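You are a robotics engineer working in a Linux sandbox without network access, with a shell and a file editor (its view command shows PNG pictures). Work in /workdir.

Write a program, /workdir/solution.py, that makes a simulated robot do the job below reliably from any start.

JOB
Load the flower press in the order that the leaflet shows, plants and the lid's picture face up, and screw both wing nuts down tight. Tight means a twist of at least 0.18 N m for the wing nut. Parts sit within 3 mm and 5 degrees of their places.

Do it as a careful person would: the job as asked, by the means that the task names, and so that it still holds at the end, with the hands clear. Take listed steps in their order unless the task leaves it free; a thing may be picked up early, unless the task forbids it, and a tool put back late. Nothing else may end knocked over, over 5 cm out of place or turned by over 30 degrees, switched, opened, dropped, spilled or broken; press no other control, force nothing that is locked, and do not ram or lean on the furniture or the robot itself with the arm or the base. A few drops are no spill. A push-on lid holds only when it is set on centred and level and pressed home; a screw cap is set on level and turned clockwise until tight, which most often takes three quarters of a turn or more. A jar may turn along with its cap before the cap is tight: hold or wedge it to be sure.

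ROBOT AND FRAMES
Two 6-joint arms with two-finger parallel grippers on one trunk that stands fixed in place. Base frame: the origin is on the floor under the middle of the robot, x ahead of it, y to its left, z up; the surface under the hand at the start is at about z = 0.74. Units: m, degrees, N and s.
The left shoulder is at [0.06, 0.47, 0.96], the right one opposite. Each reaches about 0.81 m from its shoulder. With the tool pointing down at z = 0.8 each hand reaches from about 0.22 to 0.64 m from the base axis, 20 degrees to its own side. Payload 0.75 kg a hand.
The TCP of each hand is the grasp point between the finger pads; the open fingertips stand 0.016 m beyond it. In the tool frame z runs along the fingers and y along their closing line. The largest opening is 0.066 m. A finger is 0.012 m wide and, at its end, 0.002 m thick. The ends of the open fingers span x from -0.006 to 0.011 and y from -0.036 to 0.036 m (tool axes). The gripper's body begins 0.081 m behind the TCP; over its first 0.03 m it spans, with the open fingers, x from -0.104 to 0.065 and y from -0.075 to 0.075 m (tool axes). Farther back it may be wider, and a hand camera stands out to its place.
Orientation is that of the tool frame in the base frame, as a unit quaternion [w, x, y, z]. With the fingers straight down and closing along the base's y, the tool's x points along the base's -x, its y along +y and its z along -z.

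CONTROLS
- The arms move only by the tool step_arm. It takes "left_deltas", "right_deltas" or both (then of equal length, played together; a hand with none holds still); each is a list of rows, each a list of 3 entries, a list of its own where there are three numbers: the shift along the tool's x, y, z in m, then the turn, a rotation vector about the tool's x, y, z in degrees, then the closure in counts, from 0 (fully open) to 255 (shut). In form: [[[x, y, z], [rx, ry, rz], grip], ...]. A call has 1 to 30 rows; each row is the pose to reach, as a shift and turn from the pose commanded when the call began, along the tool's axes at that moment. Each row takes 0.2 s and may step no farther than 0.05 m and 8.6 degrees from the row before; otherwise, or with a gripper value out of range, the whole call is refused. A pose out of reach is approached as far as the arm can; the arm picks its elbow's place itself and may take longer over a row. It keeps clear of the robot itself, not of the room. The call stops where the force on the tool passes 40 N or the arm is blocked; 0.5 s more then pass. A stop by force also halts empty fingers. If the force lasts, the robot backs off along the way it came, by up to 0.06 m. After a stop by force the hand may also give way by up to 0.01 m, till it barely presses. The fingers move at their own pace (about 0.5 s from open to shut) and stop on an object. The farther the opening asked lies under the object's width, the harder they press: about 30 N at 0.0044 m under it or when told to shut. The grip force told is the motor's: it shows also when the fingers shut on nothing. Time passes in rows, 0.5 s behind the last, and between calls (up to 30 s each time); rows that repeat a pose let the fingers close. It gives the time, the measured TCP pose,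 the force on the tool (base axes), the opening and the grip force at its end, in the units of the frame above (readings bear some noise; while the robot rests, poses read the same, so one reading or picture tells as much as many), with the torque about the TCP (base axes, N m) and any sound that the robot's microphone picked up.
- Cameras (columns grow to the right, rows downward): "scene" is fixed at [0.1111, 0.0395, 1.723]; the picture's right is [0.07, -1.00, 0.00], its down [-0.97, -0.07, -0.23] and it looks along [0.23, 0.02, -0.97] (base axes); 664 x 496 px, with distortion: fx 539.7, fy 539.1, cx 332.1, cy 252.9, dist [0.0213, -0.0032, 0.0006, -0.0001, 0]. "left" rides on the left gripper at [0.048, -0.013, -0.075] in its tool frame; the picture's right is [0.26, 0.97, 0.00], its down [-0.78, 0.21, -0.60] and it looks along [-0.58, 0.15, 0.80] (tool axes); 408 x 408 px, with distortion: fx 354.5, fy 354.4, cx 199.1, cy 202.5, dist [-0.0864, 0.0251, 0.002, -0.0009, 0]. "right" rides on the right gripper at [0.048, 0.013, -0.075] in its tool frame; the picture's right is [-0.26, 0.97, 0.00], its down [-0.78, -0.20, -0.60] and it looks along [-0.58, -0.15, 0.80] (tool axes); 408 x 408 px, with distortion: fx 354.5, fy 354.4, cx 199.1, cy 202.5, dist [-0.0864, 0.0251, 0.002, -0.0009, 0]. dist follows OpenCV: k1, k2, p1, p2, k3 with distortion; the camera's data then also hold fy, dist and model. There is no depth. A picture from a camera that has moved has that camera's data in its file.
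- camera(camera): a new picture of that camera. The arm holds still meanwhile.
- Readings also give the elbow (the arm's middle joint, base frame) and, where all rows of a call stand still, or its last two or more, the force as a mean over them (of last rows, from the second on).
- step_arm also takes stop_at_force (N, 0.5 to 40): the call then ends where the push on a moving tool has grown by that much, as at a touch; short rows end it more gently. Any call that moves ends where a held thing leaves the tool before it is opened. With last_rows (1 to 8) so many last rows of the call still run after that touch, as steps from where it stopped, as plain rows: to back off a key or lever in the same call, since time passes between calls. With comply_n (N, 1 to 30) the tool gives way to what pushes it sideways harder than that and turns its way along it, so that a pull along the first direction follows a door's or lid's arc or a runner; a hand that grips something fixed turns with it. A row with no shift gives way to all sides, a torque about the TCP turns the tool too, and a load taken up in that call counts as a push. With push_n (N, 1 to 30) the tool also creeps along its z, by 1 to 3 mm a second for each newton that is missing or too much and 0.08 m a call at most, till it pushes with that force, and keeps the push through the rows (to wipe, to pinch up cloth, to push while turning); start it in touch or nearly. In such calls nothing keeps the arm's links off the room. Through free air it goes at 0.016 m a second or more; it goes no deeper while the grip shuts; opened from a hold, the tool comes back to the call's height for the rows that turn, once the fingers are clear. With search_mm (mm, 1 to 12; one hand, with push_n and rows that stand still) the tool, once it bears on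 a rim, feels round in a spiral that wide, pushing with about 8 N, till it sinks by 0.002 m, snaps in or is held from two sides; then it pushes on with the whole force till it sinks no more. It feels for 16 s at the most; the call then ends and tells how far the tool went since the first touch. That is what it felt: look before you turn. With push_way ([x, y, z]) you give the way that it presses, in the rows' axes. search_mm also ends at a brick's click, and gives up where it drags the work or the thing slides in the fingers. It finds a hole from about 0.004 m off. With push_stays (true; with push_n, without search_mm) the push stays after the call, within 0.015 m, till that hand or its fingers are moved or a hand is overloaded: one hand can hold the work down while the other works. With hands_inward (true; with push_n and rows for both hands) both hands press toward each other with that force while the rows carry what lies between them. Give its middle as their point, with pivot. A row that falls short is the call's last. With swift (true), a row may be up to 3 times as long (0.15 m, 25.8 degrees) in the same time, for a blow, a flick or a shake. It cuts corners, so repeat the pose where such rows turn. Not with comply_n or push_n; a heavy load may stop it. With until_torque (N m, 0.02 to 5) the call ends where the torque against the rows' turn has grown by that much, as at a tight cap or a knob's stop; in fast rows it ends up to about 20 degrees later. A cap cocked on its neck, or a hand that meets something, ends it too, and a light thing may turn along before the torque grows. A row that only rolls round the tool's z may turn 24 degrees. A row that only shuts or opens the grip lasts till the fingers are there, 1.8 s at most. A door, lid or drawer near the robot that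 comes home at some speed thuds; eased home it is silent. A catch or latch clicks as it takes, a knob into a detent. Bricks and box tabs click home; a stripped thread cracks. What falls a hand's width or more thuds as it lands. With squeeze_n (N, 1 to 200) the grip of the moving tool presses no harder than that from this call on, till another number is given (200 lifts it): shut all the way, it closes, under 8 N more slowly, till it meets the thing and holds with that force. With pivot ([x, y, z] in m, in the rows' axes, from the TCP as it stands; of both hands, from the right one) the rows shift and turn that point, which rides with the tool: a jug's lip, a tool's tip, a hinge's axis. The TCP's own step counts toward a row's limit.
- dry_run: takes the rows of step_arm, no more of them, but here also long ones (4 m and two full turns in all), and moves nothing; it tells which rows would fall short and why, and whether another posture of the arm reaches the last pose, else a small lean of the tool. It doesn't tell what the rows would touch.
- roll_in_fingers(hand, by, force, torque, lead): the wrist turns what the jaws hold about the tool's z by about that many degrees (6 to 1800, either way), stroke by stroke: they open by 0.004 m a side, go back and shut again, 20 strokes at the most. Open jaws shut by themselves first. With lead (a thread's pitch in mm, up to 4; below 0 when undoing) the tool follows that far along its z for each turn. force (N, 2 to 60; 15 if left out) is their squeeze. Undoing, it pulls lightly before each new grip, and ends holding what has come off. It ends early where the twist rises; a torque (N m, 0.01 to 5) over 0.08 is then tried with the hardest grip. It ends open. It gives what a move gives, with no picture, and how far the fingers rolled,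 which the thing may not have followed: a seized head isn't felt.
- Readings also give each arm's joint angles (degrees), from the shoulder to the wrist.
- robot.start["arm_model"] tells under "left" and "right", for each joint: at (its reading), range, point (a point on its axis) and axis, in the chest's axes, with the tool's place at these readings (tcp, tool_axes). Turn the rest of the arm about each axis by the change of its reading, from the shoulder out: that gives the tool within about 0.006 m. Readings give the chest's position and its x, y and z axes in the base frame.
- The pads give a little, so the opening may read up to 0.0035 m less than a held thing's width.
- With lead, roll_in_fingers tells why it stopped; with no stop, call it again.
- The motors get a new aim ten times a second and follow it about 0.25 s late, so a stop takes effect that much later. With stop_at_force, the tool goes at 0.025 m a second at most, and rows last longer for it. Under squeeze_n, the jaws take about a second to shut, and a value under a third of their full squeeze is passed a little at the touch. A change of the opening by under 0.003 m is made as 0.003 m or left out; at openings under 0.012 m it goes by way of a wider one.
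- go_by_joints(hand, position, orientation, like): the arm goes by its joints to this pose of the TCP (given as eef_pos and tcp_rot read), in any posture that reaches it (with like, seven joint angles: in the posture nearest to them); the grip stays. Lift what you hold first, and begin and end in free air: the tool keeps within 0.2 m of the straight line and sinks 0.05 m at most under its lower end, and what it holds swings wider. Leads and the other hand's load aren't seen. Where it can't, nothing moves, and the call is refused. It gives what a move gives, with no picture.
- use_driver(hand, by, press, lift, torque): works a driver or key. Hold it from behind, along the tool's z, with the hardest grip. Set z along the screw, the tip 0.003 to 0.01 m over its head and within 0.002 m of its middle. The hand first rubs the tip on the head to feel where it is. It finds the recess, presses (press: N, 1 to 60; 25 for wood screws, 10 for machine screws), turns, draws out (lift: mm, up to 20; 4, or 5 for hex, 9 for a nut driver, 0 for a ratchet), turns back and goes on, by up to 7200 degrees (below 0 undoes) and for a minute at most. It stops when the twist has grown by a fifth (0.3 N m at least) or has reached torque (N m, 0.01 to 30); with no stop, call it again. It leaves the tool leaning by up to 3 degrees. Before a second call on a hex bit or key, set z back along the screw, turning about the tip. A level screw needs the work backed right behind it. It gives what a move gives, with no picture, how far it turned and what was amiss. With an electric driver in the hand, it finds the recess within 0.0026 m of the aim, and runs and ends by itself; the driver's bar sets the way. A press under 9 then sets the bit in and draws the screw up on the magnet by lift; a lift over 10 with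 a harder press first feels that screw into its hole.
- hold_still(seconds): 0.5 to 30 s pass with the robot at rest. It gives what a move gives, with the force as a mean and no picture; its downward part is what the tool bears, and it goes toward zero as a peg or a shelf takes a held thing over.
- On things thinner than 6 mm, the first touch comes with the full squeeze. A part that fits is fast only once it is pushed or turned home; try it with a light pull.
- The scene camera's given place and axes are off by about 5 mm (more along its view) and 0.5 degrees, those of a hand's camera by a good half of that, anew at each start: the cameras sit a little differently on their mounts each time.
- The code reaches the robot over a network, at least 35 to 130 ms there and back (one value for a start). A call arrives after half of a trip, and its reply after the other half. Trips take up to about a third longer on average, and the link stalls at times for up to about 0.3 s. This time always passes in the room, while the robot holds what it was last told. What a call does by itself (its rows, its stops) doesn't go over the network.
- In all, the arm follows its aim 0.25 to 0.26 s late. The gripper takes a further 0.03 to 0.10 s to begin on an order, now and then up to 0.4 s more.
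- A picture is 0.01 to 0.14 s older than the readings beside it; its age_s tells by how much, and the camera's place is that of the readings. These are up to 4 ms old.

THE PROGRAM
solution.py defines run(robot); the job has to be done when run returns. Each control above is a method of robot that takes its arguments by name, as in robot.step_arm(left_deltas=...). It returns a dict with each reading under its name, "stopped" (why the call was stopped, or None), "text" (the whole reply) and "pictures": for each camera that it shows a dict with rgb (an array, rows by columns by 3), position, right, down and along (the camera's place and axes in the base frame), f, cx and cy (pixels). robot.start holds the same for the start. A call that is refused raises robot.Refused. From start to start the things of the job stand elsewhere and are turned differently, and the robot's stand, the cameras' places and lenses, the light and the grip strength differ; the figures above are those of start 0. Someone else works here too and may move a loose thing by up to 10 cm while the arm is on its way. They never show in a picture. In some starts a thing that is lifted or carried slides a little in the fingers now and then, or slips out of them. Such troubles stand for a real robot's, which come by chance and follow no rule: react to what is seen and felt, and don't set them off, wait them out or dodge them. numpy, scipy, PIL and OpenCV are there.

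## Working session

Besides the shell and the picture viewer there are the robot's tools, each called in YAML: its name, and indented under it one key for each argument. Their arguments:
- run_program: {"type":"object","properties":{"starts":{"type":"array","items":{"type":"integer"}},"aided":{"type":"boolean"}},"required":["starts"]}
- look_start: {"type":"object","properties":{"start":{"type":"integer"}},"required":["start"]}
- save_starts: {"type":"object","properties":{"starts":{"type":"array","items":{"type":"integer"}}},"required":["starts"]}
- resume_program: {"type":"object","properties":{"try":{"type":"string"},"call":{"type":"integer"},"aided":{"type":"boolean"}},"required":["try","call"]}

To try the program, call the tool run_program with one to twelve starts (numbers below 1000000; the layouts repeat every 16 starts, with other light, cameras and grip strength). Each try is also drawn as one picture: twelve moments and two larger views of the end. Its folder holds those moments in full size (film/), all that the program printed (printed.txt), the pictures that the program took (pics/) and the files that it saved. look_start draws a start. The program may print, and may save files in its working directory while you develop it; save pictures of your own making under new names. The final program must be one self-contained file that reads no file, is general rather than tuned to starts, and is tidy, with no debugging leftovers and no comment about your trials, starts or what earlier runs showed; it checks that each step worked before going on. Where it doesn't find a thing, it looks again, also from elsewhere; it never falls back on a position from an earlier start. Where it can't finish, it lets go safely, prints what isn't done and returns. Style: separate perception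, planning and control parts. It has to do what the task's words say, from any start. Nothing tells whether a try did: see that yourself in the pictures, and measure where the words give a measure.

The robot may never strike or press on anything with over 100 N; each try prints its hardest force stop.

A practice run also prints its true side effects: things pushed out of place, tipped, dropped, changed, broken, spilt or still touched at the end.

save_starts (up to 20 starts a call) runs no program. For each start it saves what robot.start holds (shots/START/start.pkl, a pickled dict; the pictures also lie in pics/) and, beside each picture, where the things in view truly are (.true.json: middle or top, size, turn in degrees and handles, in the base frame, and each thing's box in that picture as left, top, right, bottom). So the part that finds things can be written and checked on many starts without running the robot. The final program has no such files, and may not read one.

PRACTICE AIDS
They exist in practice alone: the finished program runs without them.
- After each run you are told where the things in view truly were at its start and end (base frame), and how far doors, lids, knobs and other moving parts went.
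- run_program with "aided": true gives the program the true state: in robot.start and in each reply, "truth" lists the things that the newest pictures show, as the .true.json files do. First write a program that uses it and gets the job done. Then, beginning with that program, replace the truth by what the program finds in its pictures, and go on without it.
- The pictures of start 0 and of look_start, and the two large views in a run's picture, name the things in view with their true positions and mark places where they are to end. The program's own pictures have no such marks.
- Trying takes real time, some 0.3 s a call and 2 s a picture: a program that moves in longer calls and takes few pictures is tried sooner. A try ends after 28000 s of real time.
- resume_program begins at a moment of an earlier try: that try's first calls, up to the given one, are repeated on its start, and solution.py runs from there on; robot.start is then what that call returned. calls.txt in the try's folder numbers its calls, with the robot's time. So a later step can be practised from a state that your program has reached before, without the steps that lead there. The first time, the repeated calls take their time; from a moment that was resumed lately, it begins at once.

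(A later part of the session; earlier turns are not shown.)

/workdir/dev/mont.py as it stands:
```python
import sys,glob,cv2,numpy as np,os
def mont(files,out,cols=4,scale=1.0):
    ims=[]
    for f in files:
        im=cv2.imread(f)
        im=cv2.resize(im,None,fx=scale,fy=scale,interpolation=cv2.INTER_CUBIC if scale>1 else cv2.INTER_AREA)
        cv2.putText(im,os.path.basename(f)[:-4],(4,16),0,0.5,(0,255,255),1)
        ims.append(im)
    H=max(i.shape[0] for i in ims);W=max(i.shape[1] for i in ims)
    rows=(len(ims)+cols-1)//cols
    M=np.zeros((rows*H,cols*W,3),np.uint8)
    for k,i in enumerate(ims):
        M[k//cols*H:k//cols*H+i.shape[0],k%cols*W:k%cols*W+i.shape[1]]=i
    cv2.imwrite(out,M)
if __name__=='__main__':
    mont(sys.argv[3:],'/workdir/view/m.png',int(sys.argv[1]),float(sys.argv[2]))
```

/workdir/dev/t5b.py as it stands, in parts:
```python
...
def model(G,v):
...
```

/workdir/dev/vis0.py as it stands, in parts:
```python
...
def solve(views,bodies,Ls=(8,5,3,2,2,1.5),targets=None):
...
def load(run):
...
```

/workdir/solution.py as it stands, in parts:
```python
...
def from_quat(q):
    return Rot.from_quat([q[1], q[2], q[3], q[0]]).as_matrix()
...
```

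View /workdir/start0/pics/000_scene.png

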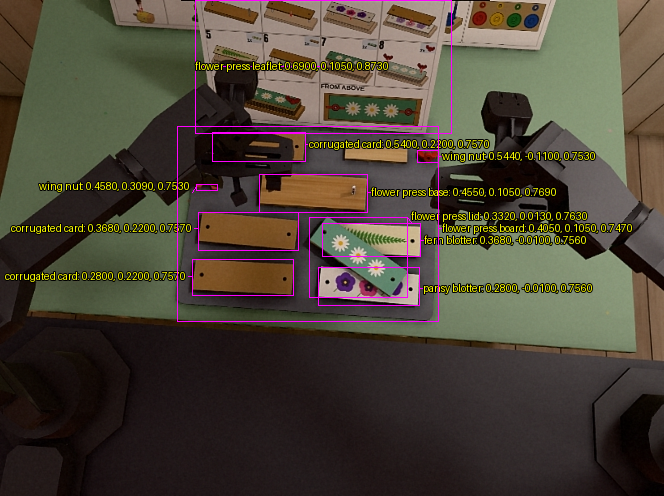

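```bash
cd /workdir; cat > dev/tab.py <<'E'
import json,numpy as np,pickle,glob
for s in range(16):
    seen={}
    for k in (s,s+16,s+32,s+48):
        for f in glob.glob(f'shots/{k}/pics/*.true.json'):
            th=json.load(open(f)); th=th['things'] if isinstance(th,dict) else th
            for t in th: seen[(t['name'],round(t['centre'][0],2),round(t['centre'][1],2))]=t
    T=list(seen.values())
    b=np.array([t for t in T if t['name']=='flower press base'][0]['centre'][:2])
    L=np.array([.06,.47]);R=np.array([.06,-.47]);d=lambda p:'L%.3f R%.3f'%(np.linalg.norm(np.array(p[:2])-L),np.linalg.norm(np.array(p[:2])-R))
    print(s,'base',b,'lb',d(b+[0,.075]),'rb',d(b-[0,.075]))
    for t in T:
        if t['name'] in('flower press lid','wing nut'): print('     ',t['name'],t['centre'],t['yaw'],t.get('tilt'),d(t['centre']))
print(T[0])
st=pickle.load(open('shots/0/start.pkl','rb'));print(st['arm_model']); print(st['text'])
E
python3 dev/tab.py; cat runs/003_start0/printed.txt | tail -20; cat runs/006_start3/calls.txt | head -5
```

```text
0 base [0.455 0.105] lb L0.490 R0.761 rb L0.591 R0.637
      flower press lid [0.332, 0.013, 0.763] 58.0 0 L0.532 R0.554
      wing nut [0.458, 0.309, 0.753] -91.0 96 L0.429 R0.875
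      wing nut [0.544, -0.11, 0.753] 91.0 118 L0.755 R0.603
1 base [0.505 0.155] lb L0.506 R0.829 rb L0.592 R0.707
      flower press lid [0.59, 0.04, 0.761] -91.0 0 L0.682 R0.736
      wing nut [0.429, 0.397, 0.747] -40.0 96 L0.376 R0.942
      wing nut [0.495, 0.001, 0.753] -77.0 96 L0.640 R0.641
2 base [0.505 0.055] lb L0.560 R0.747 rb L0.662 R0.633
      flower press lid [0.59, -0.06, 0.761] -91.0 0 L0.750 R0.670
      wing nut [0.421, 0.308, 0.747] 55.0 96 L0.396 R0.858
      wing nut [0.478, -0.185, 0.747] -142.0 96 L0.777 R0.506
3 base [0.455 0.105] lb L0.490 R0.761 rb L0.591 R0.637
      flower press lid [0.54, -0.01, 0.761] -91.0 0 L0.679 R0.665
      wing nut [0.36, 0.347, 0.747] 72.0 96 L0.324 R0.870
      wing nut [0.452, -0.123, 0.753] 6.0 122 L0.711 R0.524
4 base [0.555 0.055] lb L0.601 R0.778 rb L0.697 R0.669
      flower press lid [0.429, -0.068, 0.763] 93.0 0 L0.652 R0.546
      wing nut [0.563, 0.256, 0.753] 86.0 96 L0.547 R0.883
      wing nut [0.537, -0.142, 0.753] 125.0 118 L0.776 R0.579
5 base [0.455 0.155] lb L0.462 R0.804 rb L0.555 R0.677
      flower press lid [0.369, -0.03, 0.761] 93.0 10 L0.588 R0.538
      wing nut [0.457, 0.373, 0.753] 48.0 118 L0.409 R0.932
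      wing nut [0.459, -0.091, 0.747] 128.0 96 L0.688 R0.550
6 base [0.505 0.205] lb L0.484 R0.872 rb L0.560 R0.747
      flower press lid [0.59, 0.09, 0.761] -91.0 0 L0.652 R0.771
      wing nut [0.514, 0.338, 0.753] -130.0 118 L0.473 R0.927
      wing nut [0.446, -0.043, 0.747] 105.0 96 L0.642 R0.576
7 base [0.505 0.105] lb L0.531 R0.788 rb L0.626 R0.669
      flower press lid [0.368, -0.004, 0.763] 123.0 0 L0.565 R0.559
      wing nut [0.5, 0.261, 0.753] 49.0 96 L0.487 R0.853
      wing nut [0.512, -0.145, 0.747] -98.0 96 L0.763 R0.557
8 base [0.501 0.112] lb L0.524 R0.791 rb L0.618 R0.672
      flower press lid [0.372, -0.108, 0.756] 29.0 9 L0.657 R0.478
      wing nut [0.473, 0.252, 0.753] 78.0 118 L0.467 R0.832
      wing nut [0.509, -0.127, 0.747] -146.0 96 L0.747 R0.565
9 base [0.505 0.055] lb L0.560 R0.747 rb L0.662 R0.633
      flower press lid [0.59, -0.06, 0.761] -91.0 0 L0.750 R0.670
      wing nut [0.506, 0.301, 0.748] -156.0 123 L0.477 R0.891
      wing nut [0.477, -0.198, 0.747] -70.0 96 L0.787 R0.498
10 base [0.455 0.105] lb L0.490 R0.761 rb L0.591 R0.637
      flower press lid [0.54, -0.01, 0.761] -91.0 0 L0.679 R0.665
      wing nut [0.468, 0.3, 0.753] -134.0 118 L0.442 R0.871
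      wing nut [0.369, -0.138, 0.747] 134.0 96 L0.682 R0.454
11 base [0.505 0.055] lb L0.560 R0.747 rb L0.662 R0.633
      flower press lid [0.59, -0.06, 0.761] -91.0 0 L0.750 R0.670
      wing nut [0.482, 0.272, 0.753] -45.0 118 L0.466 R0.854
      wing nut [0.526, -0.159, 0.753] 53.0 118 L0.783 R0.560
12 base [0.5   0.074] lb L0.545 R0.759 rb L0.645 R0.643
      flower press lid [0.404, -0.075, 0.763] 1.0 0 L0.644 R0.524
      wing nut [0.528, 0.207, 0.753] -89.0 96 L0.537 R0.823
      wing nut [0.529, -0.127, 0.753] 102.0 118 L0.759 R0.581
13 base [0.505 0.055] lb L0.560 R0.747 rb L0.662 R0.633
      flower press lid [0.373, -0.149, 0.758] -168.0 10 L0.694 R0.448
      wing nut [0.451, 0.318, 0.747] 171.0 96 L0.420 R0.880
      wing nut [0.557, -0.21, 0.747] -164.0 96 L0.842 R0.561
14 base [0.455 0.205] lb L0.438 R0.848 rb L0.521 R0.718
      flower press lid [0.451, -0.005, 0.752] 65.0 0 L0.615 R0.608
      wing nut [0.461, 0.443, 0.752] 122.0 132 L0.402 R0.997
      wing nut [0.344, -0.022, 0.753] -168.0 118 L0.568 R0.530
15 base [0.555 0.205] lb L0.530 R0.899 rb L0.601 R0.778
      flower press lid [0.418, 0.103, 0.763] 179.0 0 L0.513 R0.676
      wing nut [0.483, 0.45, 0.747] -69.0 96 L0.423 R1.013
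      wing nut [0.58, -0.034, 0.748] -161.0 89 L0.724 R0.679
{'name': 'flower press base', 'centre': [0.555, 0.205, 0.769], 'size': [0.2, 0.064, 0.046], 'yaw': -90.0, 'tilt': 0, 'foot_top_z': [0.746, 0.792], 'box': [-17, 42, 104, 136]}
{'left': {'at': [41.93, 13.09, 0.0, 82.04, -0.04, 86.14, 41.74], 'range': [[-175.0, 175.0], [-104.0, 70.0], [0.0, 0.0], [2.0, 178.0], [-175.0, 175.0], [-105.0, 126.0], [-175.0, 175.0]], 'point': [[0.06, 0.47, -0.048], [0.06, 0.47, 0.0], [0.06, 0.47, 0.0], [0.1537, 0.3859, 0.2787], [0.3019, 0.2527, 0.2609], [0.376, 0.1862, 0.2519], [0.3743, 0.1878, 0.1472]], 'axis': [[0.0, 0.0, -1.0], [0.6682, 0.744, 0.0], [0.0, 0.0, 0.0], [0.6682, 0.744, 0.0], [-0.741, 0.6655, 0.0893], [0.6683, 0.7439, 0.0006], [0.016, -0.0152, 0.9998]], 'slides': [False, False, False, False, False, False, False], 'tcp': [0.3729, 0.1892, 0.0522], 'tool_axes': [[-0.9999, 0.0025, 0.0153], [0.0027, 0.9999, 0.0152], [-0.0152, 0.0152, -0.9998]]}, 'right': {'at': [51.7, 15.48, 0.0, 70.79, -0.06, 95.0, 51.41], 'range': [[-175.0, 175.0], [-104.0, 70.0], [0.0, 0.0], [2.0, 178.0], [-175.0, 175.0], [-105.0, 126.0], [-175.0, 175.0]], 'point': [[0.06, -0.47, -0.0481], [0.06, -0.47, 0.0], [0.06, -0.47, 0.0], [0.1452, -0.3621, 0.2732], [0.2689, -0.2055, 0.2862], [0.3308, -0.1272, 0.2927], [0.3294, -0.1291, 0.188]], 'axis': [[0.0, 0.0, 1.0], [-0.7847, 0.6198, 0.0], [0.0, 0.0, 0.0], [-0.7847, 0.6198, 0.0], [0.6185, 0.7831, 0.065], [-0.7847, 0.6199, -0.001], [-0.013, -0.018, -0.9998]], 'slides': [False, False, False, False, False, False, False], 'tcp': [0.3283, -0.1308, 0.093], 'tool_axes': [[-0.9999, -0.004, 0.0123], [-0.0042, 0.9998, -0.018], [-0.0122, -0.018, -0.9998]]}}
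time_s: 0.0
left_eef_pos: [0.3729, 0.1892, 1.0122]
left_tcp_rot: [-0.008, 0.001, 1.0, 0.008]
left_ft_force: [-0.1, 0.5, -0.6]
left_ft_torque: [0.02, -0.02, -0.01]
left_finger_gap: 0.0661
left_grasp_force: 0.1
left_joint angles: [41.9, 13.1, 0.0, 82.0, 0.0, 86.1, 41.7]
left_elbow: [0.1541, 0.3859, 1.239]
right_eef_pos: [0.3281, -0.1308, 1.053]
right_tcp_rot: [-0.006, -0.002, 1.0, -0.009]
right_ft_force: [-0.4, 0.5, 0.2]
right_ft_torque: [0.03, 0.0, -0.01]
right_finger_gap: 0.0661
right_grasp_force: 0.1
right_joint angles: [51.7, 15.5, 0.0, 70.8, -0.1, 95.0, 51.4]
right_elbow: [0.1451, -0.3621, 1.2331]
chest position: [-0.0001, -0.0001, 0.9601]
chest axes: [[1.0, 0.0, 0.0], [0.0, 1.0, 0.0], [0.0, 0.0, 1.0]]
68 ax2 -1 t 55.2 [0.4221, 0.1685, 0.8782] [-0.34 -0.11  0.11] q [39.7, 28.2, 0.0, 85.0, 0.3, 66.5, 39.6] F [1.0, 0.7, 1.0] [0.05, 0.03, -0.03] gap 0.0661 0.1 None
69 ax2 -1 t 56.0 [0.4225, 0.1679, 0.8769] [-0.46 -0.23  0.11] q [39.7, 28.3, 0.0, 85.0, 0.3, 66.2, 39.6] F [1.0, -0.2, 1.5] [0.01, 0.02, -0.07] gap 0.0661 0.1 None
72 bolt t 58.1 [0.4552, 0.1794, 0.8247] [ 0.    0.23 -0.34] q [36.3, 36.5, 0.0, 81.5, 0.1, 62.1, 35.9] F [-1.8, 1.3, -0.1] [0.01, -0.02, 0.06] gap 0.0661 0.0 None
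75 nut t 60.7 [0.4558, 0.3091, 0.8198] [-0.46 -0.11  0.  ] q [22.0, 26.7, 0.0, 100.6, 0.4, 52.6, 21.6] F [2.9, -1.0, -1.0] [-0.01, -0.01, 0.02] gap 0.0661 0.1 None
78 nut t 62.5 [0.4559, 0.309, 0.7897] [ 0.   -0.57  0.  ] q [22.2, 30.1, 0.0, 101.7, -0.3, 47.7, 22.4] F [1.1, 0.5, 0.6] [0.03, 0.04, 0.01] gap 0.0661 0.1 None
81 nut t 65.6 [0.4516, 0.309, 0.7875] [ -0.12   0.59 -45.64] q [22.3, 30.4, 0.0, 101.7, 0.1, 48.5, -23.4] F [-2.0, 0.5, 0.7] [0.05, -0.03, 0.03] gap 0.0661 0.1 None
84 nut t 68.8 [0.4546, 0.3076, 0.7887] [ -0.13  -0.   -90.49] q [22.3, 30.4, 0.0, 101.4, 0.1, 48.2, -68.3] F [0.0, 0.1, 0.6] [0.02, 0.05, 0.05] gap 0.0661 0.1 None
87 nut t 75.0 [0.4573, 0.3075, 0.7891] [-0.35 -0.35 44.77] q [22.2, 30.4, 0.0, 101.3, 0.1, 47.7, 66.9] F [2.2, -1.0, -0.3] [0.01, 0.06, -0.04] gap 0.0661 0.1 None
90 nut t 78.1 [0.4544, 0.3096, 0.7888] [ 0.25  0.13 90.49] q [22.1, 30.4, 0.0, 101.6, 0.0, 48.3, 112.6] F [2.1, -1.0, -0.7] [0.03, 0.03, 0.01] gap 0.0661 0.1 None
92  t 79.9 [0.3983, 0.2553, 0.8971] [ 0.51  0.   89.84] q [32.4, 15.0, 0.0, 102.3, -0.1, 63.1, 122.3] F [0.2, -0.6, -2.2] [0.01, -0.02, -0.03] gap 0.0661 0.0 None
94  t 83.6 [0.3997, 0.2499, 0.9041] [ 0.   -0.11  0.57] q [32.9, 14.8, 0.0, 101.0, 0.0, 64.1, 33.5] F [-0.4, 0.3, -0.1] [0.05, 0.02, 0.03] gap 0.0661 0.1 None
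96  t 87.6 [0.402, 0.2487, 0.9046] [  0.25  -0.76 -89.67] q [33.0, 14.8, 0.0, 101.0, -0.2, 63.4, -56.7] F [-0.8, -0.5, 0.4] [-0.01, -0.02, 0.05] gap 0.0661 0.1 None
98  t 91.5 [0.5473, 0.1509, 0.9474] [ -0.23 -29.54  -0.81] q [39.3, 31.8, 0.0, 70.2, -21.7, 56.1, 47.1] F [-3.4, 2.2, -0.5] [0.02, 0.0, -0.05] gap 0.0661 0.0 None
100 grip 0 t 92.5 [0.5477, 0.1507, 0.9475] [ -0.23 -29.54  -0.81] q [39.3, 31.9, 0.0, 70.1, -21.7, 56.1, 47.2] F [-1.8, 3.1, -0.2] [-0.03, -0.04, 0.0] gap 0.0661 0.1 None
102 grip 50 t 93.6 [0.5475, 0.1503, 0.9476] [  0.   -29.66  -0.58] q [39.4, 31.9, 0.0, 70.0, -22.0, 56.2, 47.5] F [-1.8, 2.6, -0.4] [-0.04, -0.02, -0.02] gap 0.0529 0.0 None
104 grip 100 t 94.8 [0.5479, 0.1498, 0.9479] [ -0.23 -29.91  -0.7 ] q [39.4, 31.9, 0.0, 70.0, -22.0, 56.0, 47.5] F [0.1, 0.6, 1.1] [0.0, 0.08, 0.0] gap 0.04 0.1 None
106 grip 150 t 96.1 [0.5475, 0.1499, 0.9479] [ -0.12 -29.66  -0.58] q [39.4, 31.9, 0.0, 69.9, -22.0, 56.2, 47.5] F [-2.0, 2.5, 0.2] [-0.01, 0.03, 0.03] gap 0.0269 0.1 None
108 grip 200 t 97.2 [0.548, 0.1494, 0.948] [ -0.23 -29.91  -0.58] q [39.4, 32.0, 0.0, 69.9, -22.0, 56.0, 47.5] F [-0.1, 1.0, -0.5] [0.03, 0.06, 0.02] gap 0.014 0.1 None
110 grip 230 t 98.2 [0.5476, 0.1497, 0.9478] [ -0.12 -29.66  -0.58] q [39.4, 32.0, 0.0, 69.9, -21.9, 56.3, 47.5] F [-2.2, 3.2, 0.3] [0.0, -0.02, -0.02] gap 0.0059 0.1 None
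112 grip 255 t 99.3 [0.5483, 0.1489, 0.9482] [ -0.35 -30.02  -0.7 ] q [39.4, 32.0, 0.0, 69.9, -22.0, 55.9, 47.5] F [-1.3, 0.9, 0.0] [-0.03, 0.01, 0.03] gap 0.0 23.3 None
1 2.5 s step_arm
2 4.2 s go_by_joints
3 5.0 s step_arm
4 5.7 s step_arm
5 6.5 s step_arm
```

```bash
cd /workdir; python3 dev/mont.py 3 1.3 runs/003_start0/pics/087* runs/003_start0/pics/090* runs/003_start0/pics/094* runs/003_start0/pics/097* runs/003_start0/pics/101* runs/003_start0/pics/104* 2>&1 | tail -3; ls runs/003_start0/pics | tail -20
```

```text
    im=cv2.resize(im,None,fx=scale,fy=scale,interpolation=cv2.INTER_CUBIC if scale>1 else cv2.INTER_AREA)
cv2.error: OpenCV(4.12.0) /io/opencv/modules/imgproc/src/resize.cpp:4208: error: (-215:Assertion failed) !ssize.empty() in function 'resize'

112_left.json
112_left.png
114_left.json
114_left.png
116_left.json
116_left.png
119_left.json
119_left.png
121_left.json
121_left.png
123_left.json
123_left.png
125_left.json
125_left.png
128_left.json
128_left.png
130_left.json
130_left.png
134_scene.json
134_scene.png
```

```bash
cd /workdir; python3 dev/mont.py 3 1.3 runs/003_start0/pics/{087,090,094,097,101,104}_left.png
```

```text
(no output)
```

View /workdir/view/m.png

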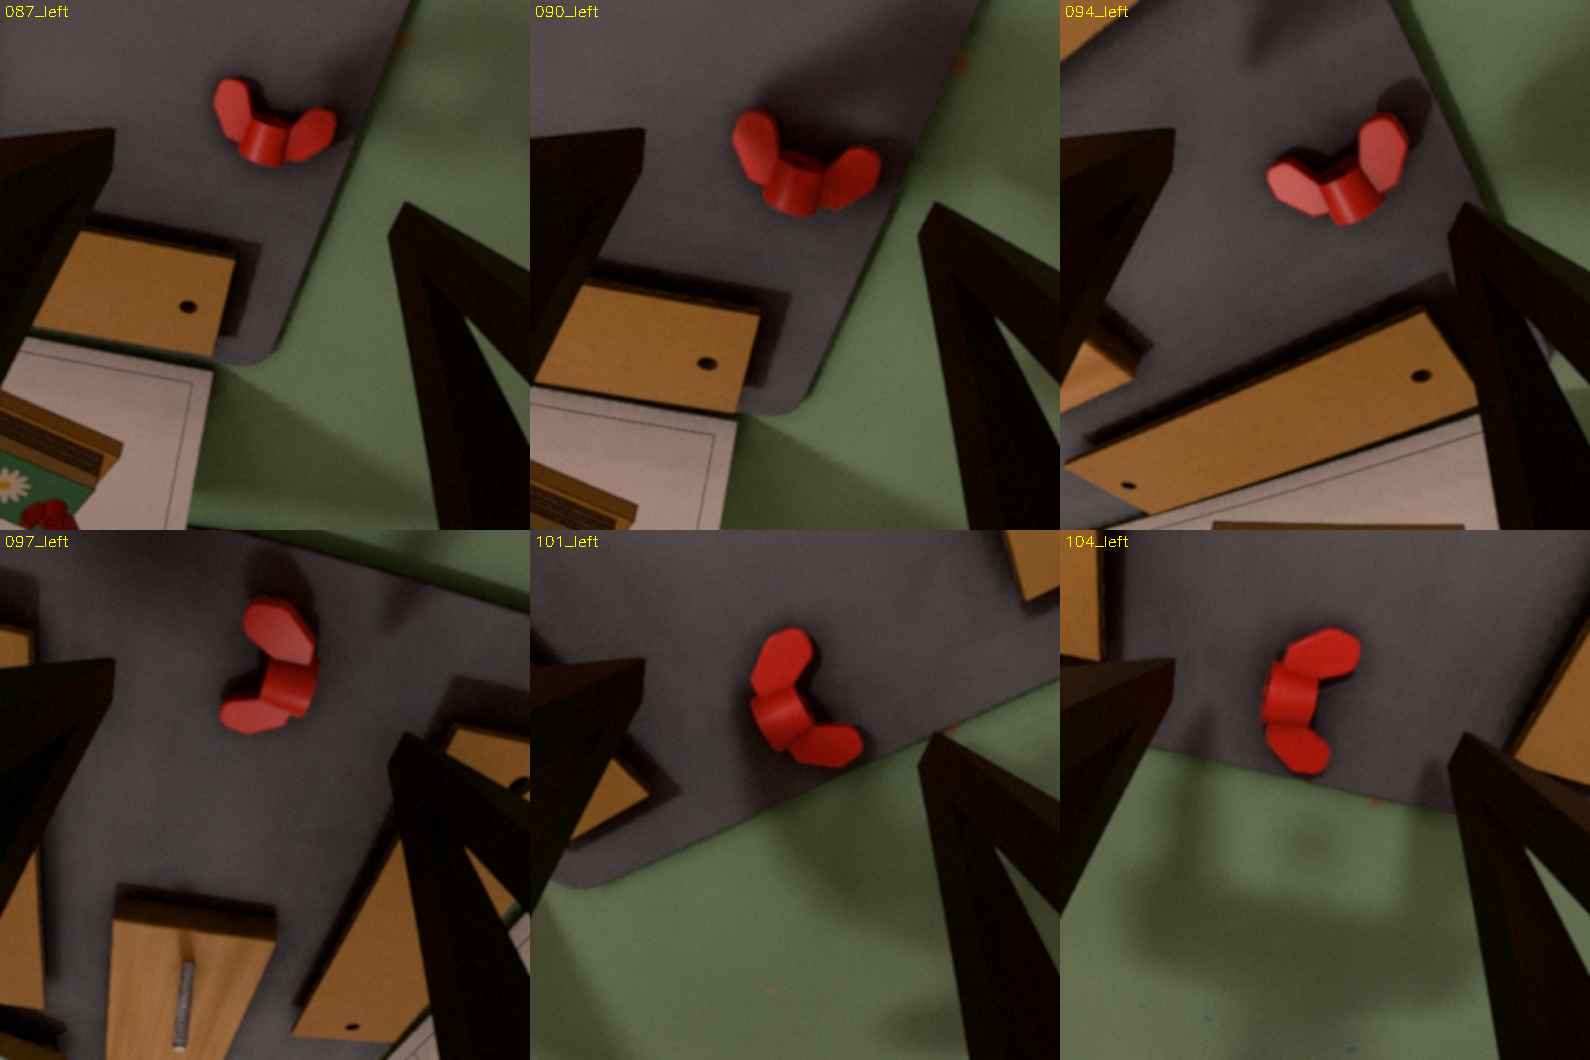

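```bash
cd /workdir; cat > dev/tab2.py <<'E'
import pickle,numpy as np
np.set_printoptions(precision=2,suppress=True,linewidth=200)
for s in range(60):
    st=pickle.load(open(f'shots/{s}/start.pkl','rb'));p=st['pictures']['scene']
    if abs(p['position'][1])>.25 or s<6: print(s,np.array(p['position']),np.array(p['along']),p['f'],p['rgb'].shape,st['left_eef_pos'],st['right_eef_pos'])
print({k:v for k,v in p.items() if k!='rgb'}); print(st.keys())
E
python3 dev/tab2.py; python3 dev/mont.py 3 0.8 shots/{2,40,5,8,13,14}/pics/000_scene.png
```

```text
0 [0.11 0.04 1.72] [ 0.23  0.02 -0.97] 539.7 (496, 664, 3) [0.3729, 0.1892, 1.0122] [0.3281, -0.1308, 1.053]
1 [ 0.16 -0.06  1.67] [ 0.28  0.18 -0.94] 510.8 (496, 664, 3) [0.4147, 0.2132, 0.9803] [0.2819, -0.0611, 1.0535]
2 [0.27 0.77 1.31] [ 0.14 -0.83 -0.54] 636.4 (496, 664, 3) [0.3326, 0.1208, 1.046] [0.3696, -0.194, 0.9878]
3 [-0.03 -0.05  2.03] [ 0.29  0.11 -0.95] 672.0 (496, 664, 3) [0.3711, 0.1923, 1.0116] [0.3331, -0.116, 1.0262]
4 [ 0.28 -0.22  1.71] [ 0.2   0.28 -0.94] 629.5 (496, 664, 3) [0.3391, 0.1014, 1.0279] [0.3594, -0.2133, 1.0519]
5 [0.2  0.05 1.75] [ 0.13  0.03 -0.99] 544.7 (496, 664, 3) [0.3932, 0.2623, 1.0324] [0.3873, -0.1533, 0.9547]
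14 [-0.04  0.41  2.03] [ 0.34 -0.2  -0.92] 672.0 (496, 664, 3) [0.3822, 0.3051, 0.9979] [0.3494, -0.0378, 0.9539]
21 [0.06 0.27 1.7 ] [ 0.34 -0.18 -0.92] 672.0 (496, 664, 3) [0.3785, 0.1755, 0.9831] [0.2735, -0.0935, 1.056]
25 [0.06 0.34 2.02] [ 0.28 -0.27 -0.92] 672.0 (496, 664, 3) [0.3391, 0.0979, 1.0332] [0.3534, -0.2235, 1.0349]
26 [0.05 0.37 2.04] [ 0.25 -0.25 -0.93] 672.0 (496, 664, 3) [0.3201, 0.1496, 1.0127] [0.3293, -0.1277, 1.0324]
29 [0.01 0.34 2.  ] [ 0.31 -0.28 -0.91] 672.0 (496, 664, 3) [0.3399, 0.0961, 1.0243] [0.3672, -0.1985, 1.0406]
37 [0.04 0.41 2.04] [ 0.27 -0.25 -0.93] 672.0 (496, 664, 3) [0.4173, 0.2415, 1.0157] [0.2832, -0.055, 1.0688]
40 [0.17 0.75 1.39] [ 0.33 -0.72 -0.61] 672.0 (496, 664, 3) [0.3319, 0.1231, 1.0357] [0.3739, -0.1852, 1.0114]
42 [0.06 0.47 2.01] [ 0.23 -0.33 -0.92] 672.0 (496, 664, 3) [0.3257, 0.1365, 1.0438] [0.2726, -0.0956, 1.0601]
44 [0.06 0.3  2.03] [ 0.29 -0.23 -0.93] 672.0 (496, 664, 3) [0.3334, 0.1183, 1.0407] [0.3246, -0.14, 1.0386]
52 [0.05 0.28 1.78] [ 0.37  0.01 -0.93] 491.4 (496, 664, 3) [0.3444, 0.6959, 1.0516] [0.3258, -0.1368, 1.0242]
{'position': array([0.02, 0.24, 2.03]), 'right': array([-0.49, -0.87,  0.  ]), 'down': array([-0.81,  0.45, -0.38]), 'along': array([ 0.33, -0.18, -0.93]), 'f': 672.0, 'cx': 332.1, 'cy': 252.9, 'fy': 671.4, 'dist': array([ 0.02, -0.  ,  0.  , -0.  ,  0.  ]), 'model': 'radial', 'age_s': 0.111}
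dict_keys(['stopped', 'text', 'time_s', 'left_eef_pos', 'left_tcp_rot', 'left_ft_force', 'left_ft_torque', 'left_finger_gap', 'left_grasp_force', 'left_joint angles', 'left_elbow', 'right_eef_pos', 'right_tcp_rot', 'right_ft_force', 'right_ft_torque', 'right_finger_gap', 'right_grasp_force', 'right_joint angles', 'right_elbow', 'chest position', 'chest axes', 'pictures', 'arm_model'])
```

View /workdir/view/m.png

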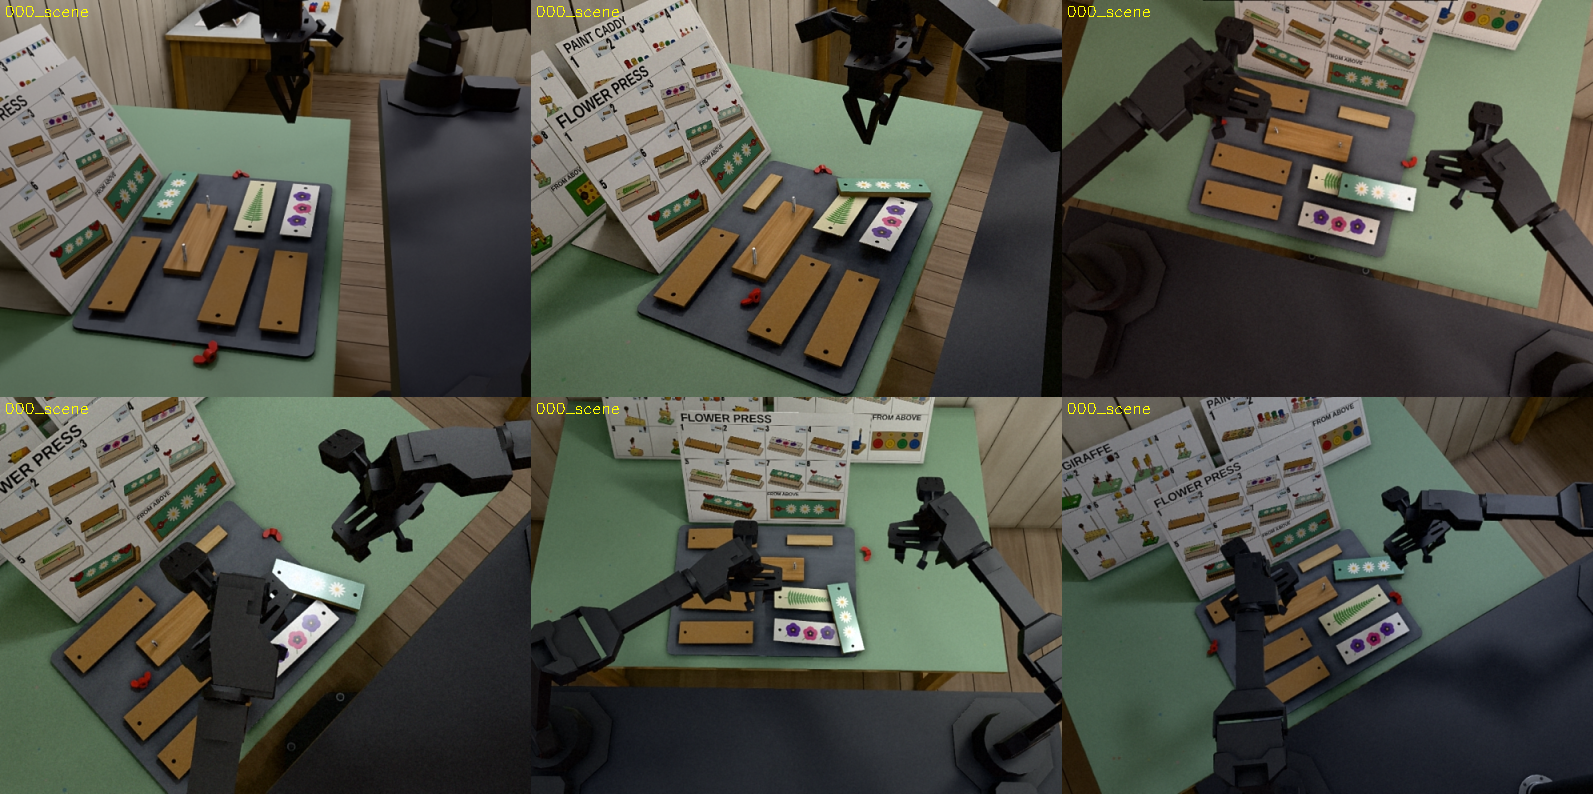

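```bash
mkdir -p /workdir/src && cd /workdir/src && cat > 00_head.py <<'E'
"""Load the flower press as its leaflet shows and screw both wing nuts tight.

Parts of this file: geometry, the known shapes, perception, planning, control, and the job itself.
Lengths are in metres and angles in radians, unless a name or a comment says otherwise.
"""
import itertools

import cv2
import numpy as np
from scipy.spatial.transform import Rotation

MM = 0.001
DEG = np.pi / 180
SIDES = ("left", "right")
UP = np.array([0.0, 0.0, 1.0])


class Trouble(Exception):
    """A step did not work out."""


# ======================================================================================================
# Geometry: a pose is a 4 x 4 matrix; a twist is a shift and a turn about the pose's own origin
# ======================================================================================================

def unit(v):
    return v / (np.linalg.norm(v, axis=-1, keepdims=True) + 1e-12)


def rotation(v):
    """Rotation matrix of a rotation vector."""
    x, y, z = v
    angle = (x * x + y * y + z * z) ** 0.5 + 1e-12
    k = np.array([[0, -z, y], [z, 0, -x], [-y, x, 0]]) / angle
    return np.eye(3) + np.sin(angle) * k + (1 - np.cos(angle)) * k @ k


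def rotation_vector(matrix):
    return Rotation.from_matrix(matrix).as_rotvec()


def frame(axes=None, origin=(0, 0, 0)):
    pose = np.eye(4)
    if axes is not None:
        pose[:3, :3] = axes
    pose[:3, 3] = origin
    return pose


def shift(x=0.0, y=0.0, z=0.0):
    return frame(origin=(x, y, z))


def turn(x=0.0, y=0.0, z=0.0):
    return frame(rotation((x, y, z)))


def inverse(pose):
    return frame(pose[:3, :3].T, -pose[:3, :3].T @ pose[:3, 3])


def apply(pose, points):
    return np.asarray(points) @ pose[:3, :3].T + pose[:3, 3]


def nudged(pose, twist):
    return frame(rotation(twist[3:]) @ pose[:3, :3], pose[:3, 3] + twist[:3])


def twist_to(goal, pose):
    return np.r_[goal[:3, 3] - pose[:3, 3], rotation_vector(goal[:3, :3] @ pose[:3, :3].T)]


def raised(pose, height):
    return shift(z=height) @ pose


def heading(pose):
    return np.arctan2(pose[1, 0], pose[0, 0])


def slant(pose):
    return np.arccos(np.clip(pose[2, 2], -1, 1))


def wrapped(angle, period=2 * np.pi):
    return (angle + period / 2) % period - period / 2


def angle_about(axis, start, end):
    """The turn about a unit axis that brings one direction nearest to another."""
    return np.arctan2(axis @ np.cross(start, end), start @ end - (axis @ start) * (axis @ end))


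def squared_up(matrix):
    u, _, vt = np.linalg.svd(matrix)
    return u @ vt


def spread(lengths, angles):
    """Standard deviations of a twist, from millimetres and degrees."""
    return np.r_[np.broadcast_to(lengths, 3) * MM, np.broadcast_to(angles, 3) * DEG]


class Kinematics:
    """One arm as its motors read it: waist, shoulder, elbow, forearm roll, wrist pitch, wrist roll."""

    JOINTS = [0, 1, 3, 4, 5, 6]
    MOST_STRETCH = 0.985

    def __init__(self, model, chest):
        self.zero = np.radians(model["at"])[self.JOINTS]
        self.limits = np.radians(model["range"])[self.JOINTS].T + [[3 * DEG], [-3 * DEG]]
        self.axes = unit(np.array(model["axis"])[self.JOINTS])
        self.points = np.array(model["point"])[self.JOINTS] + chest
        self.tool = frame(squared_up(np.transpose(model["tool_axes"])), np.add(model["tcp"], chest))
        self.shoulder, elbow, wrist = self.points[[1, 2, 4]]
        self.upper, self.fore = np.linalg.norm(elbow - self.shoulder), np.linalg.norm(wrist - elbow)
        self.wrist_in_tool = apply(inverse(self.tool), wrist)
        self.big_zero = self.zero[:3] - self._big_joints(wrist)

    def chain(self, q):
        """The tool's pose, and a point on each joint's axis with that axis."""
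        axes, origin = np.eye(3), np.zeros(3)
        points, directions = [], []
        for axis, point, angle in zip(self.axes, self.points, q - self.zero):
            points.append(axes @ point + origin)
            directions.append(axes @ axis)
            axes = axes @ rotation(axis * angle)
            origin = points[-1] - axes @ point
        return frame(axes, origin) @ self.tool, np.array(points), np.array(directions)

    def forward(self, q):
        return self.chain(q)[0]

    def jacobian(self, q):
        tool, points, axes = self.chain(q)
        return np.c_[np.cross(axes, tool[:3, 3] - points), axes].T

    def load(self, q):
        """Rough torque of the arm's own weight on each joint, in N m."""
        tool, points, axes = self.chain(q)
        centres = np.array([(points[1] + points[2]) / 2, points[3], apply(tool, (-0.01, 0, -0.11))])
        weights = np.array([[0, 0, 0], [8, 7, 8], [0, 7, 8], [0, 0, 8], [0, 0, 8], [0, 0, 8]])
        levers = weights @ centres - weights.sum(1)[:, None] * points
        return axes[:, 1] * levers[:, 0] - axes[:, 0] * levers[:, 1]

    def stretch(self, tool):
        return np.linalg.norm(apply(tool, self.wrist_in_tool) - self.shoulder) / (self.upper + self.fore)

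    def _big_joints(self, wrist):
        x, y, z = wrist - self.shoulder
        cosine = (x * x + y * y + z * z - self.upper ** 2 - self.fore ** 2) / (2 * self.upper * self.fore)
        bend = np.arccos(np.clip(cosine, -1, 1))
        lean = np.arctan2(np.hypot(x, y), z) - np.arctan2(self.fore * np.sin(bend),
                                                          self.upper + self.fore * np.cos(bend))
        return np.array([self.axes[0, 2] * np.arctan2(y, x), lean, bend])

    def posture(self, tool):
        """Joint angles for a tool pose, elbow up and wrist bent down; limits are not looked at."""
        q = self.zero.copy()
        q[:3] = self.big_zero + self._big_joints(apply(tool, self.wrist_in_tool))
        rest = tool[:3, :3] @ self.tool[:3, :3].T
        for axis, angle in zip(self.axes[:3], q - self.zero):
            rest = rotation(-axis * angle) @ rest
        roll, pitch, spin = self.axes[3:]
        bend = angle_about(pitch, roll, spin)
        by_pitch = np.sign(bend) * np.arccos(np.clip(roll @ rest @ spin, -1, 1)) - bend
        by_roll = angle_about(roll, rotation(pitch * by_pitch) @ spin, rest @ spin)
        rest = rotation(-pitch * by_pitch) @ rotation(-roll * by_roll) @ rest
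        q[3:] = wrapped(q[3:] + [by_roll, by_pitch, angle_about(spin, pitch, rest @ pitch)])
        return q

    def comfortable(self, tool, margin=0.0):
        """The posture for a tool pose, or None if it is near a limit or a singularity."""
        if self.stretch(tool) > self.MOST_STRETCH - 0.015 * margin:
            return None
        q = self.posture(tool)
        room = margin * DEG * np.array([2, 2, 2, 5, 5, 8])
        inside = np.all(q > self.limits[0] + room) and np.all(q < self.limits[1] - room)
        return q if inside and q[4] > 12 * DEG + room[4] and abs(q[3]) < 125 * DEG - room[3] else None
E
cat > /workdir/dev/ctl0.py <<'E'
class Arm:
    def __init__(self, robot, side):
        self.robot, self.side = robot, side
        self.kin = Kinematics(robot.start["arm_model"][side], np.array(robot.start["chest position"]))
        self.grip = 0
        self.read(robot.start)
        self.command = self.q.copy()
        self.band = np.array([0.25, 0.7, 0.4, 0.15, 0.15, 0.15]) * DEG
        self.softness = np.array([0, -0.12, -0.2, 0, 0, 0]) * DEG
        self.bias = np.zeros(6)
        self.way = np.zeros(6)
    def read(self, reply):
        w, x, y, z = reply[self.side + "_tcp_rot"]
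        tool = frame(Rotation.from_quat([x, y, z, w]).as_matrix(), reply[self.side + "_eef_pos"])
        q = np.radians(reply[self.side + "_joint angles"])[Kinematics.JOINTS]
        weight = 1 / spread(0.05, 0.05)
        jacobian = self.kin.jacobian(q) * weight[:, None]
        miss = twist_to(tool, self.kin.forward(q)) * weight
        self.q = q + np.linalg.solve(jacobian.T @ jacobian + np.eye(6) / (0.05 * DEG) ** 2, jacobian.T @ miss)
        self.reply = reply
    def send(self, commands, **options):
        back = inverse(self.kin.forward(self.command))
        steps = [back @ self.kin.forward(q) for q in commands]
        rows = [[s[:3, 3].tolist(), np.degrees(rotation_vector(s[:3, :3])).tolist(), self.grip] for s in steps]
        self.read(self.robot.step_arm(**{self.side + "_deltas": rows}, **options))
        self.command = commands[-1].copy()
    def follow(self, path, hold=1):
        way = self.way.copy(); before = self.q; commands = []
        for q in path:
            way = np.clip(way + (q - before) / (0.04 * DEG), -1, 1)
            commands.append(q + self.softness * self.kin.load(q) + self.bias + self.band * way)
            before = q
        commands += [commands[-1]] * hold
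        for i in range(0, len(commands), 22):
            self.send(commands[i:i + 22])
        self.bias = self.command - self.q - self.softness * self.kin.load(self.q) - self.band * way
        self.way = way
    def go(self, q, rows=None, hold=1):
        d = twist_to(self.kin.forward(q), self.kin.forward(self.q))
        n = rows or int(2 + 1.6 * max(np.linalg.norm(d[:3]) / 0.03, np.linalg.norm(q - self.q) / (6 * DEG)))
        t = np.arange(1, n + 1) / n; t = t * t * (3 - 2 * t)
        self.follow([self.q + (q - self.q) * s for s in t], hold)
DOWN = turn(y=np.pi)
import pickle
np.set_printoptions(precision=2, suppress=True, linewidth=220)
def run(robot):
    a = Arm(robot, 'left'); k = a.kin; rng = np.random.default_rng(0); L = []
    w,x,y,z = Rotation.from_matrix(k.forward(a.q)[:3,:3]).as_quat()[[3,0,1,2]]
    print('ik check', (k.posture(k.forward(a.q)) - a.q) / DEG)
    for i in range(10):
        T = shift(rng.uniform(.42, .52), rng.uniform(.08, .2), .86) @ turn(x=-rng.uniform(0, .5)) @ turn(z=-np.pi/2) @ DOWN
        if k.comfortable(T) is None: continue
        for tag, G, rows in [('far', T, None), ('s', T, 1), ('s', T, 1), ('s', T, 1), ('down', raised(T, -.012), 5), ('s', raised(T, -.012), 1), ('s', raised(T, -.012), 1), ('down', raised(T, -.017), 4), ('hold', None, 1), ('hold', None, 1), ('side', shift(.001,-.001,-.017)@T, 2), ('s', shift(.001,-.001,-.017)@T, 1), ('down', shift(.001,-.001,-.022)@T, 4), ('up', shift(.001,-.001,-.0)@T, 4)]:
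            q0 = a.q.copy()
            if G is None: a.send([a.command]); G = last
            else: a.go(k.posture(G), rows)
            last = G
            e = twist_to(k.forward(a.q), G); q = k.posture(G)
            L.append((tag, q0, q, a.q.copy(), a.command.copy(), k.load(q), e))
            print('%5s' % tag, e[:3] / MM, e[3:] / DEG, 'want', (q - q0) / DEG, 'err', (a.q - q) / DEG, 'off', (a.command - a.q) / DEG)
        print('load', k.load(q), 'bias', a.bias / DEG)
    pickle.dump(L, open('L.pkl', 'wb'))
E
cat 00_head.py ../dev/ctl0.py > ../solution.py; cd ..; python3 - <<'E'
import pickle,numpy as np
exec(open('solution.py').read())
st=pickle.load(open('shots/0/start.pkl','rb'))
rng=np.random.default_rng(0)
for s in SIDES:
    k=Kinematics(st['arm_model'][s],np.array(st['chest position']))
    w=0
    for i in range(300):
        q=np.array([30,30,70,0,70,0])*DEG+rng.uniform(-1,1,6)*np.array([60,30,45,100,50,170])*DEG
        w=max(w,abs(k.posture(k.forward(q))-q).max())
    print(s,w/DEG,k.load(k.zero))
import time;t=time.time()
for i in range(200):k.posture(k.tool)
print((time.time()-t)/200);t=time.time()
for i in range(200):k.forward(q)
print((time.time()-t)/200)
print(json.load(open('shots/0/pics/000_left.json')) if (json:=__import__('json')) else 0)
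E
```

```text
left 0.0567972508049864 [ 0.    6.22  3.83  0.05  0.04 -0.  ]
right 0.09799770105445954 [ 0.    6.44  3.83  0.06  0.03 -0.  ]
0.00016121625900268556
0.00010521650314331055
{'position': [0.3247, 0.176, 1.0868], 'right': [-0.2535, 0.9672, 0.0182], 'down': [0.7859, 0.195, 0.5869], 'along': [0.5641, 0.163, -0.8095], 'f': 354.5, 'cx': 199.1, 'cy': 202.5, 'fy': 354.4, 'dist': [-0.0864, 0.0251, 0.002, -0.0009, 0], 'model': 'radial', 'age_s': 0.016}
```

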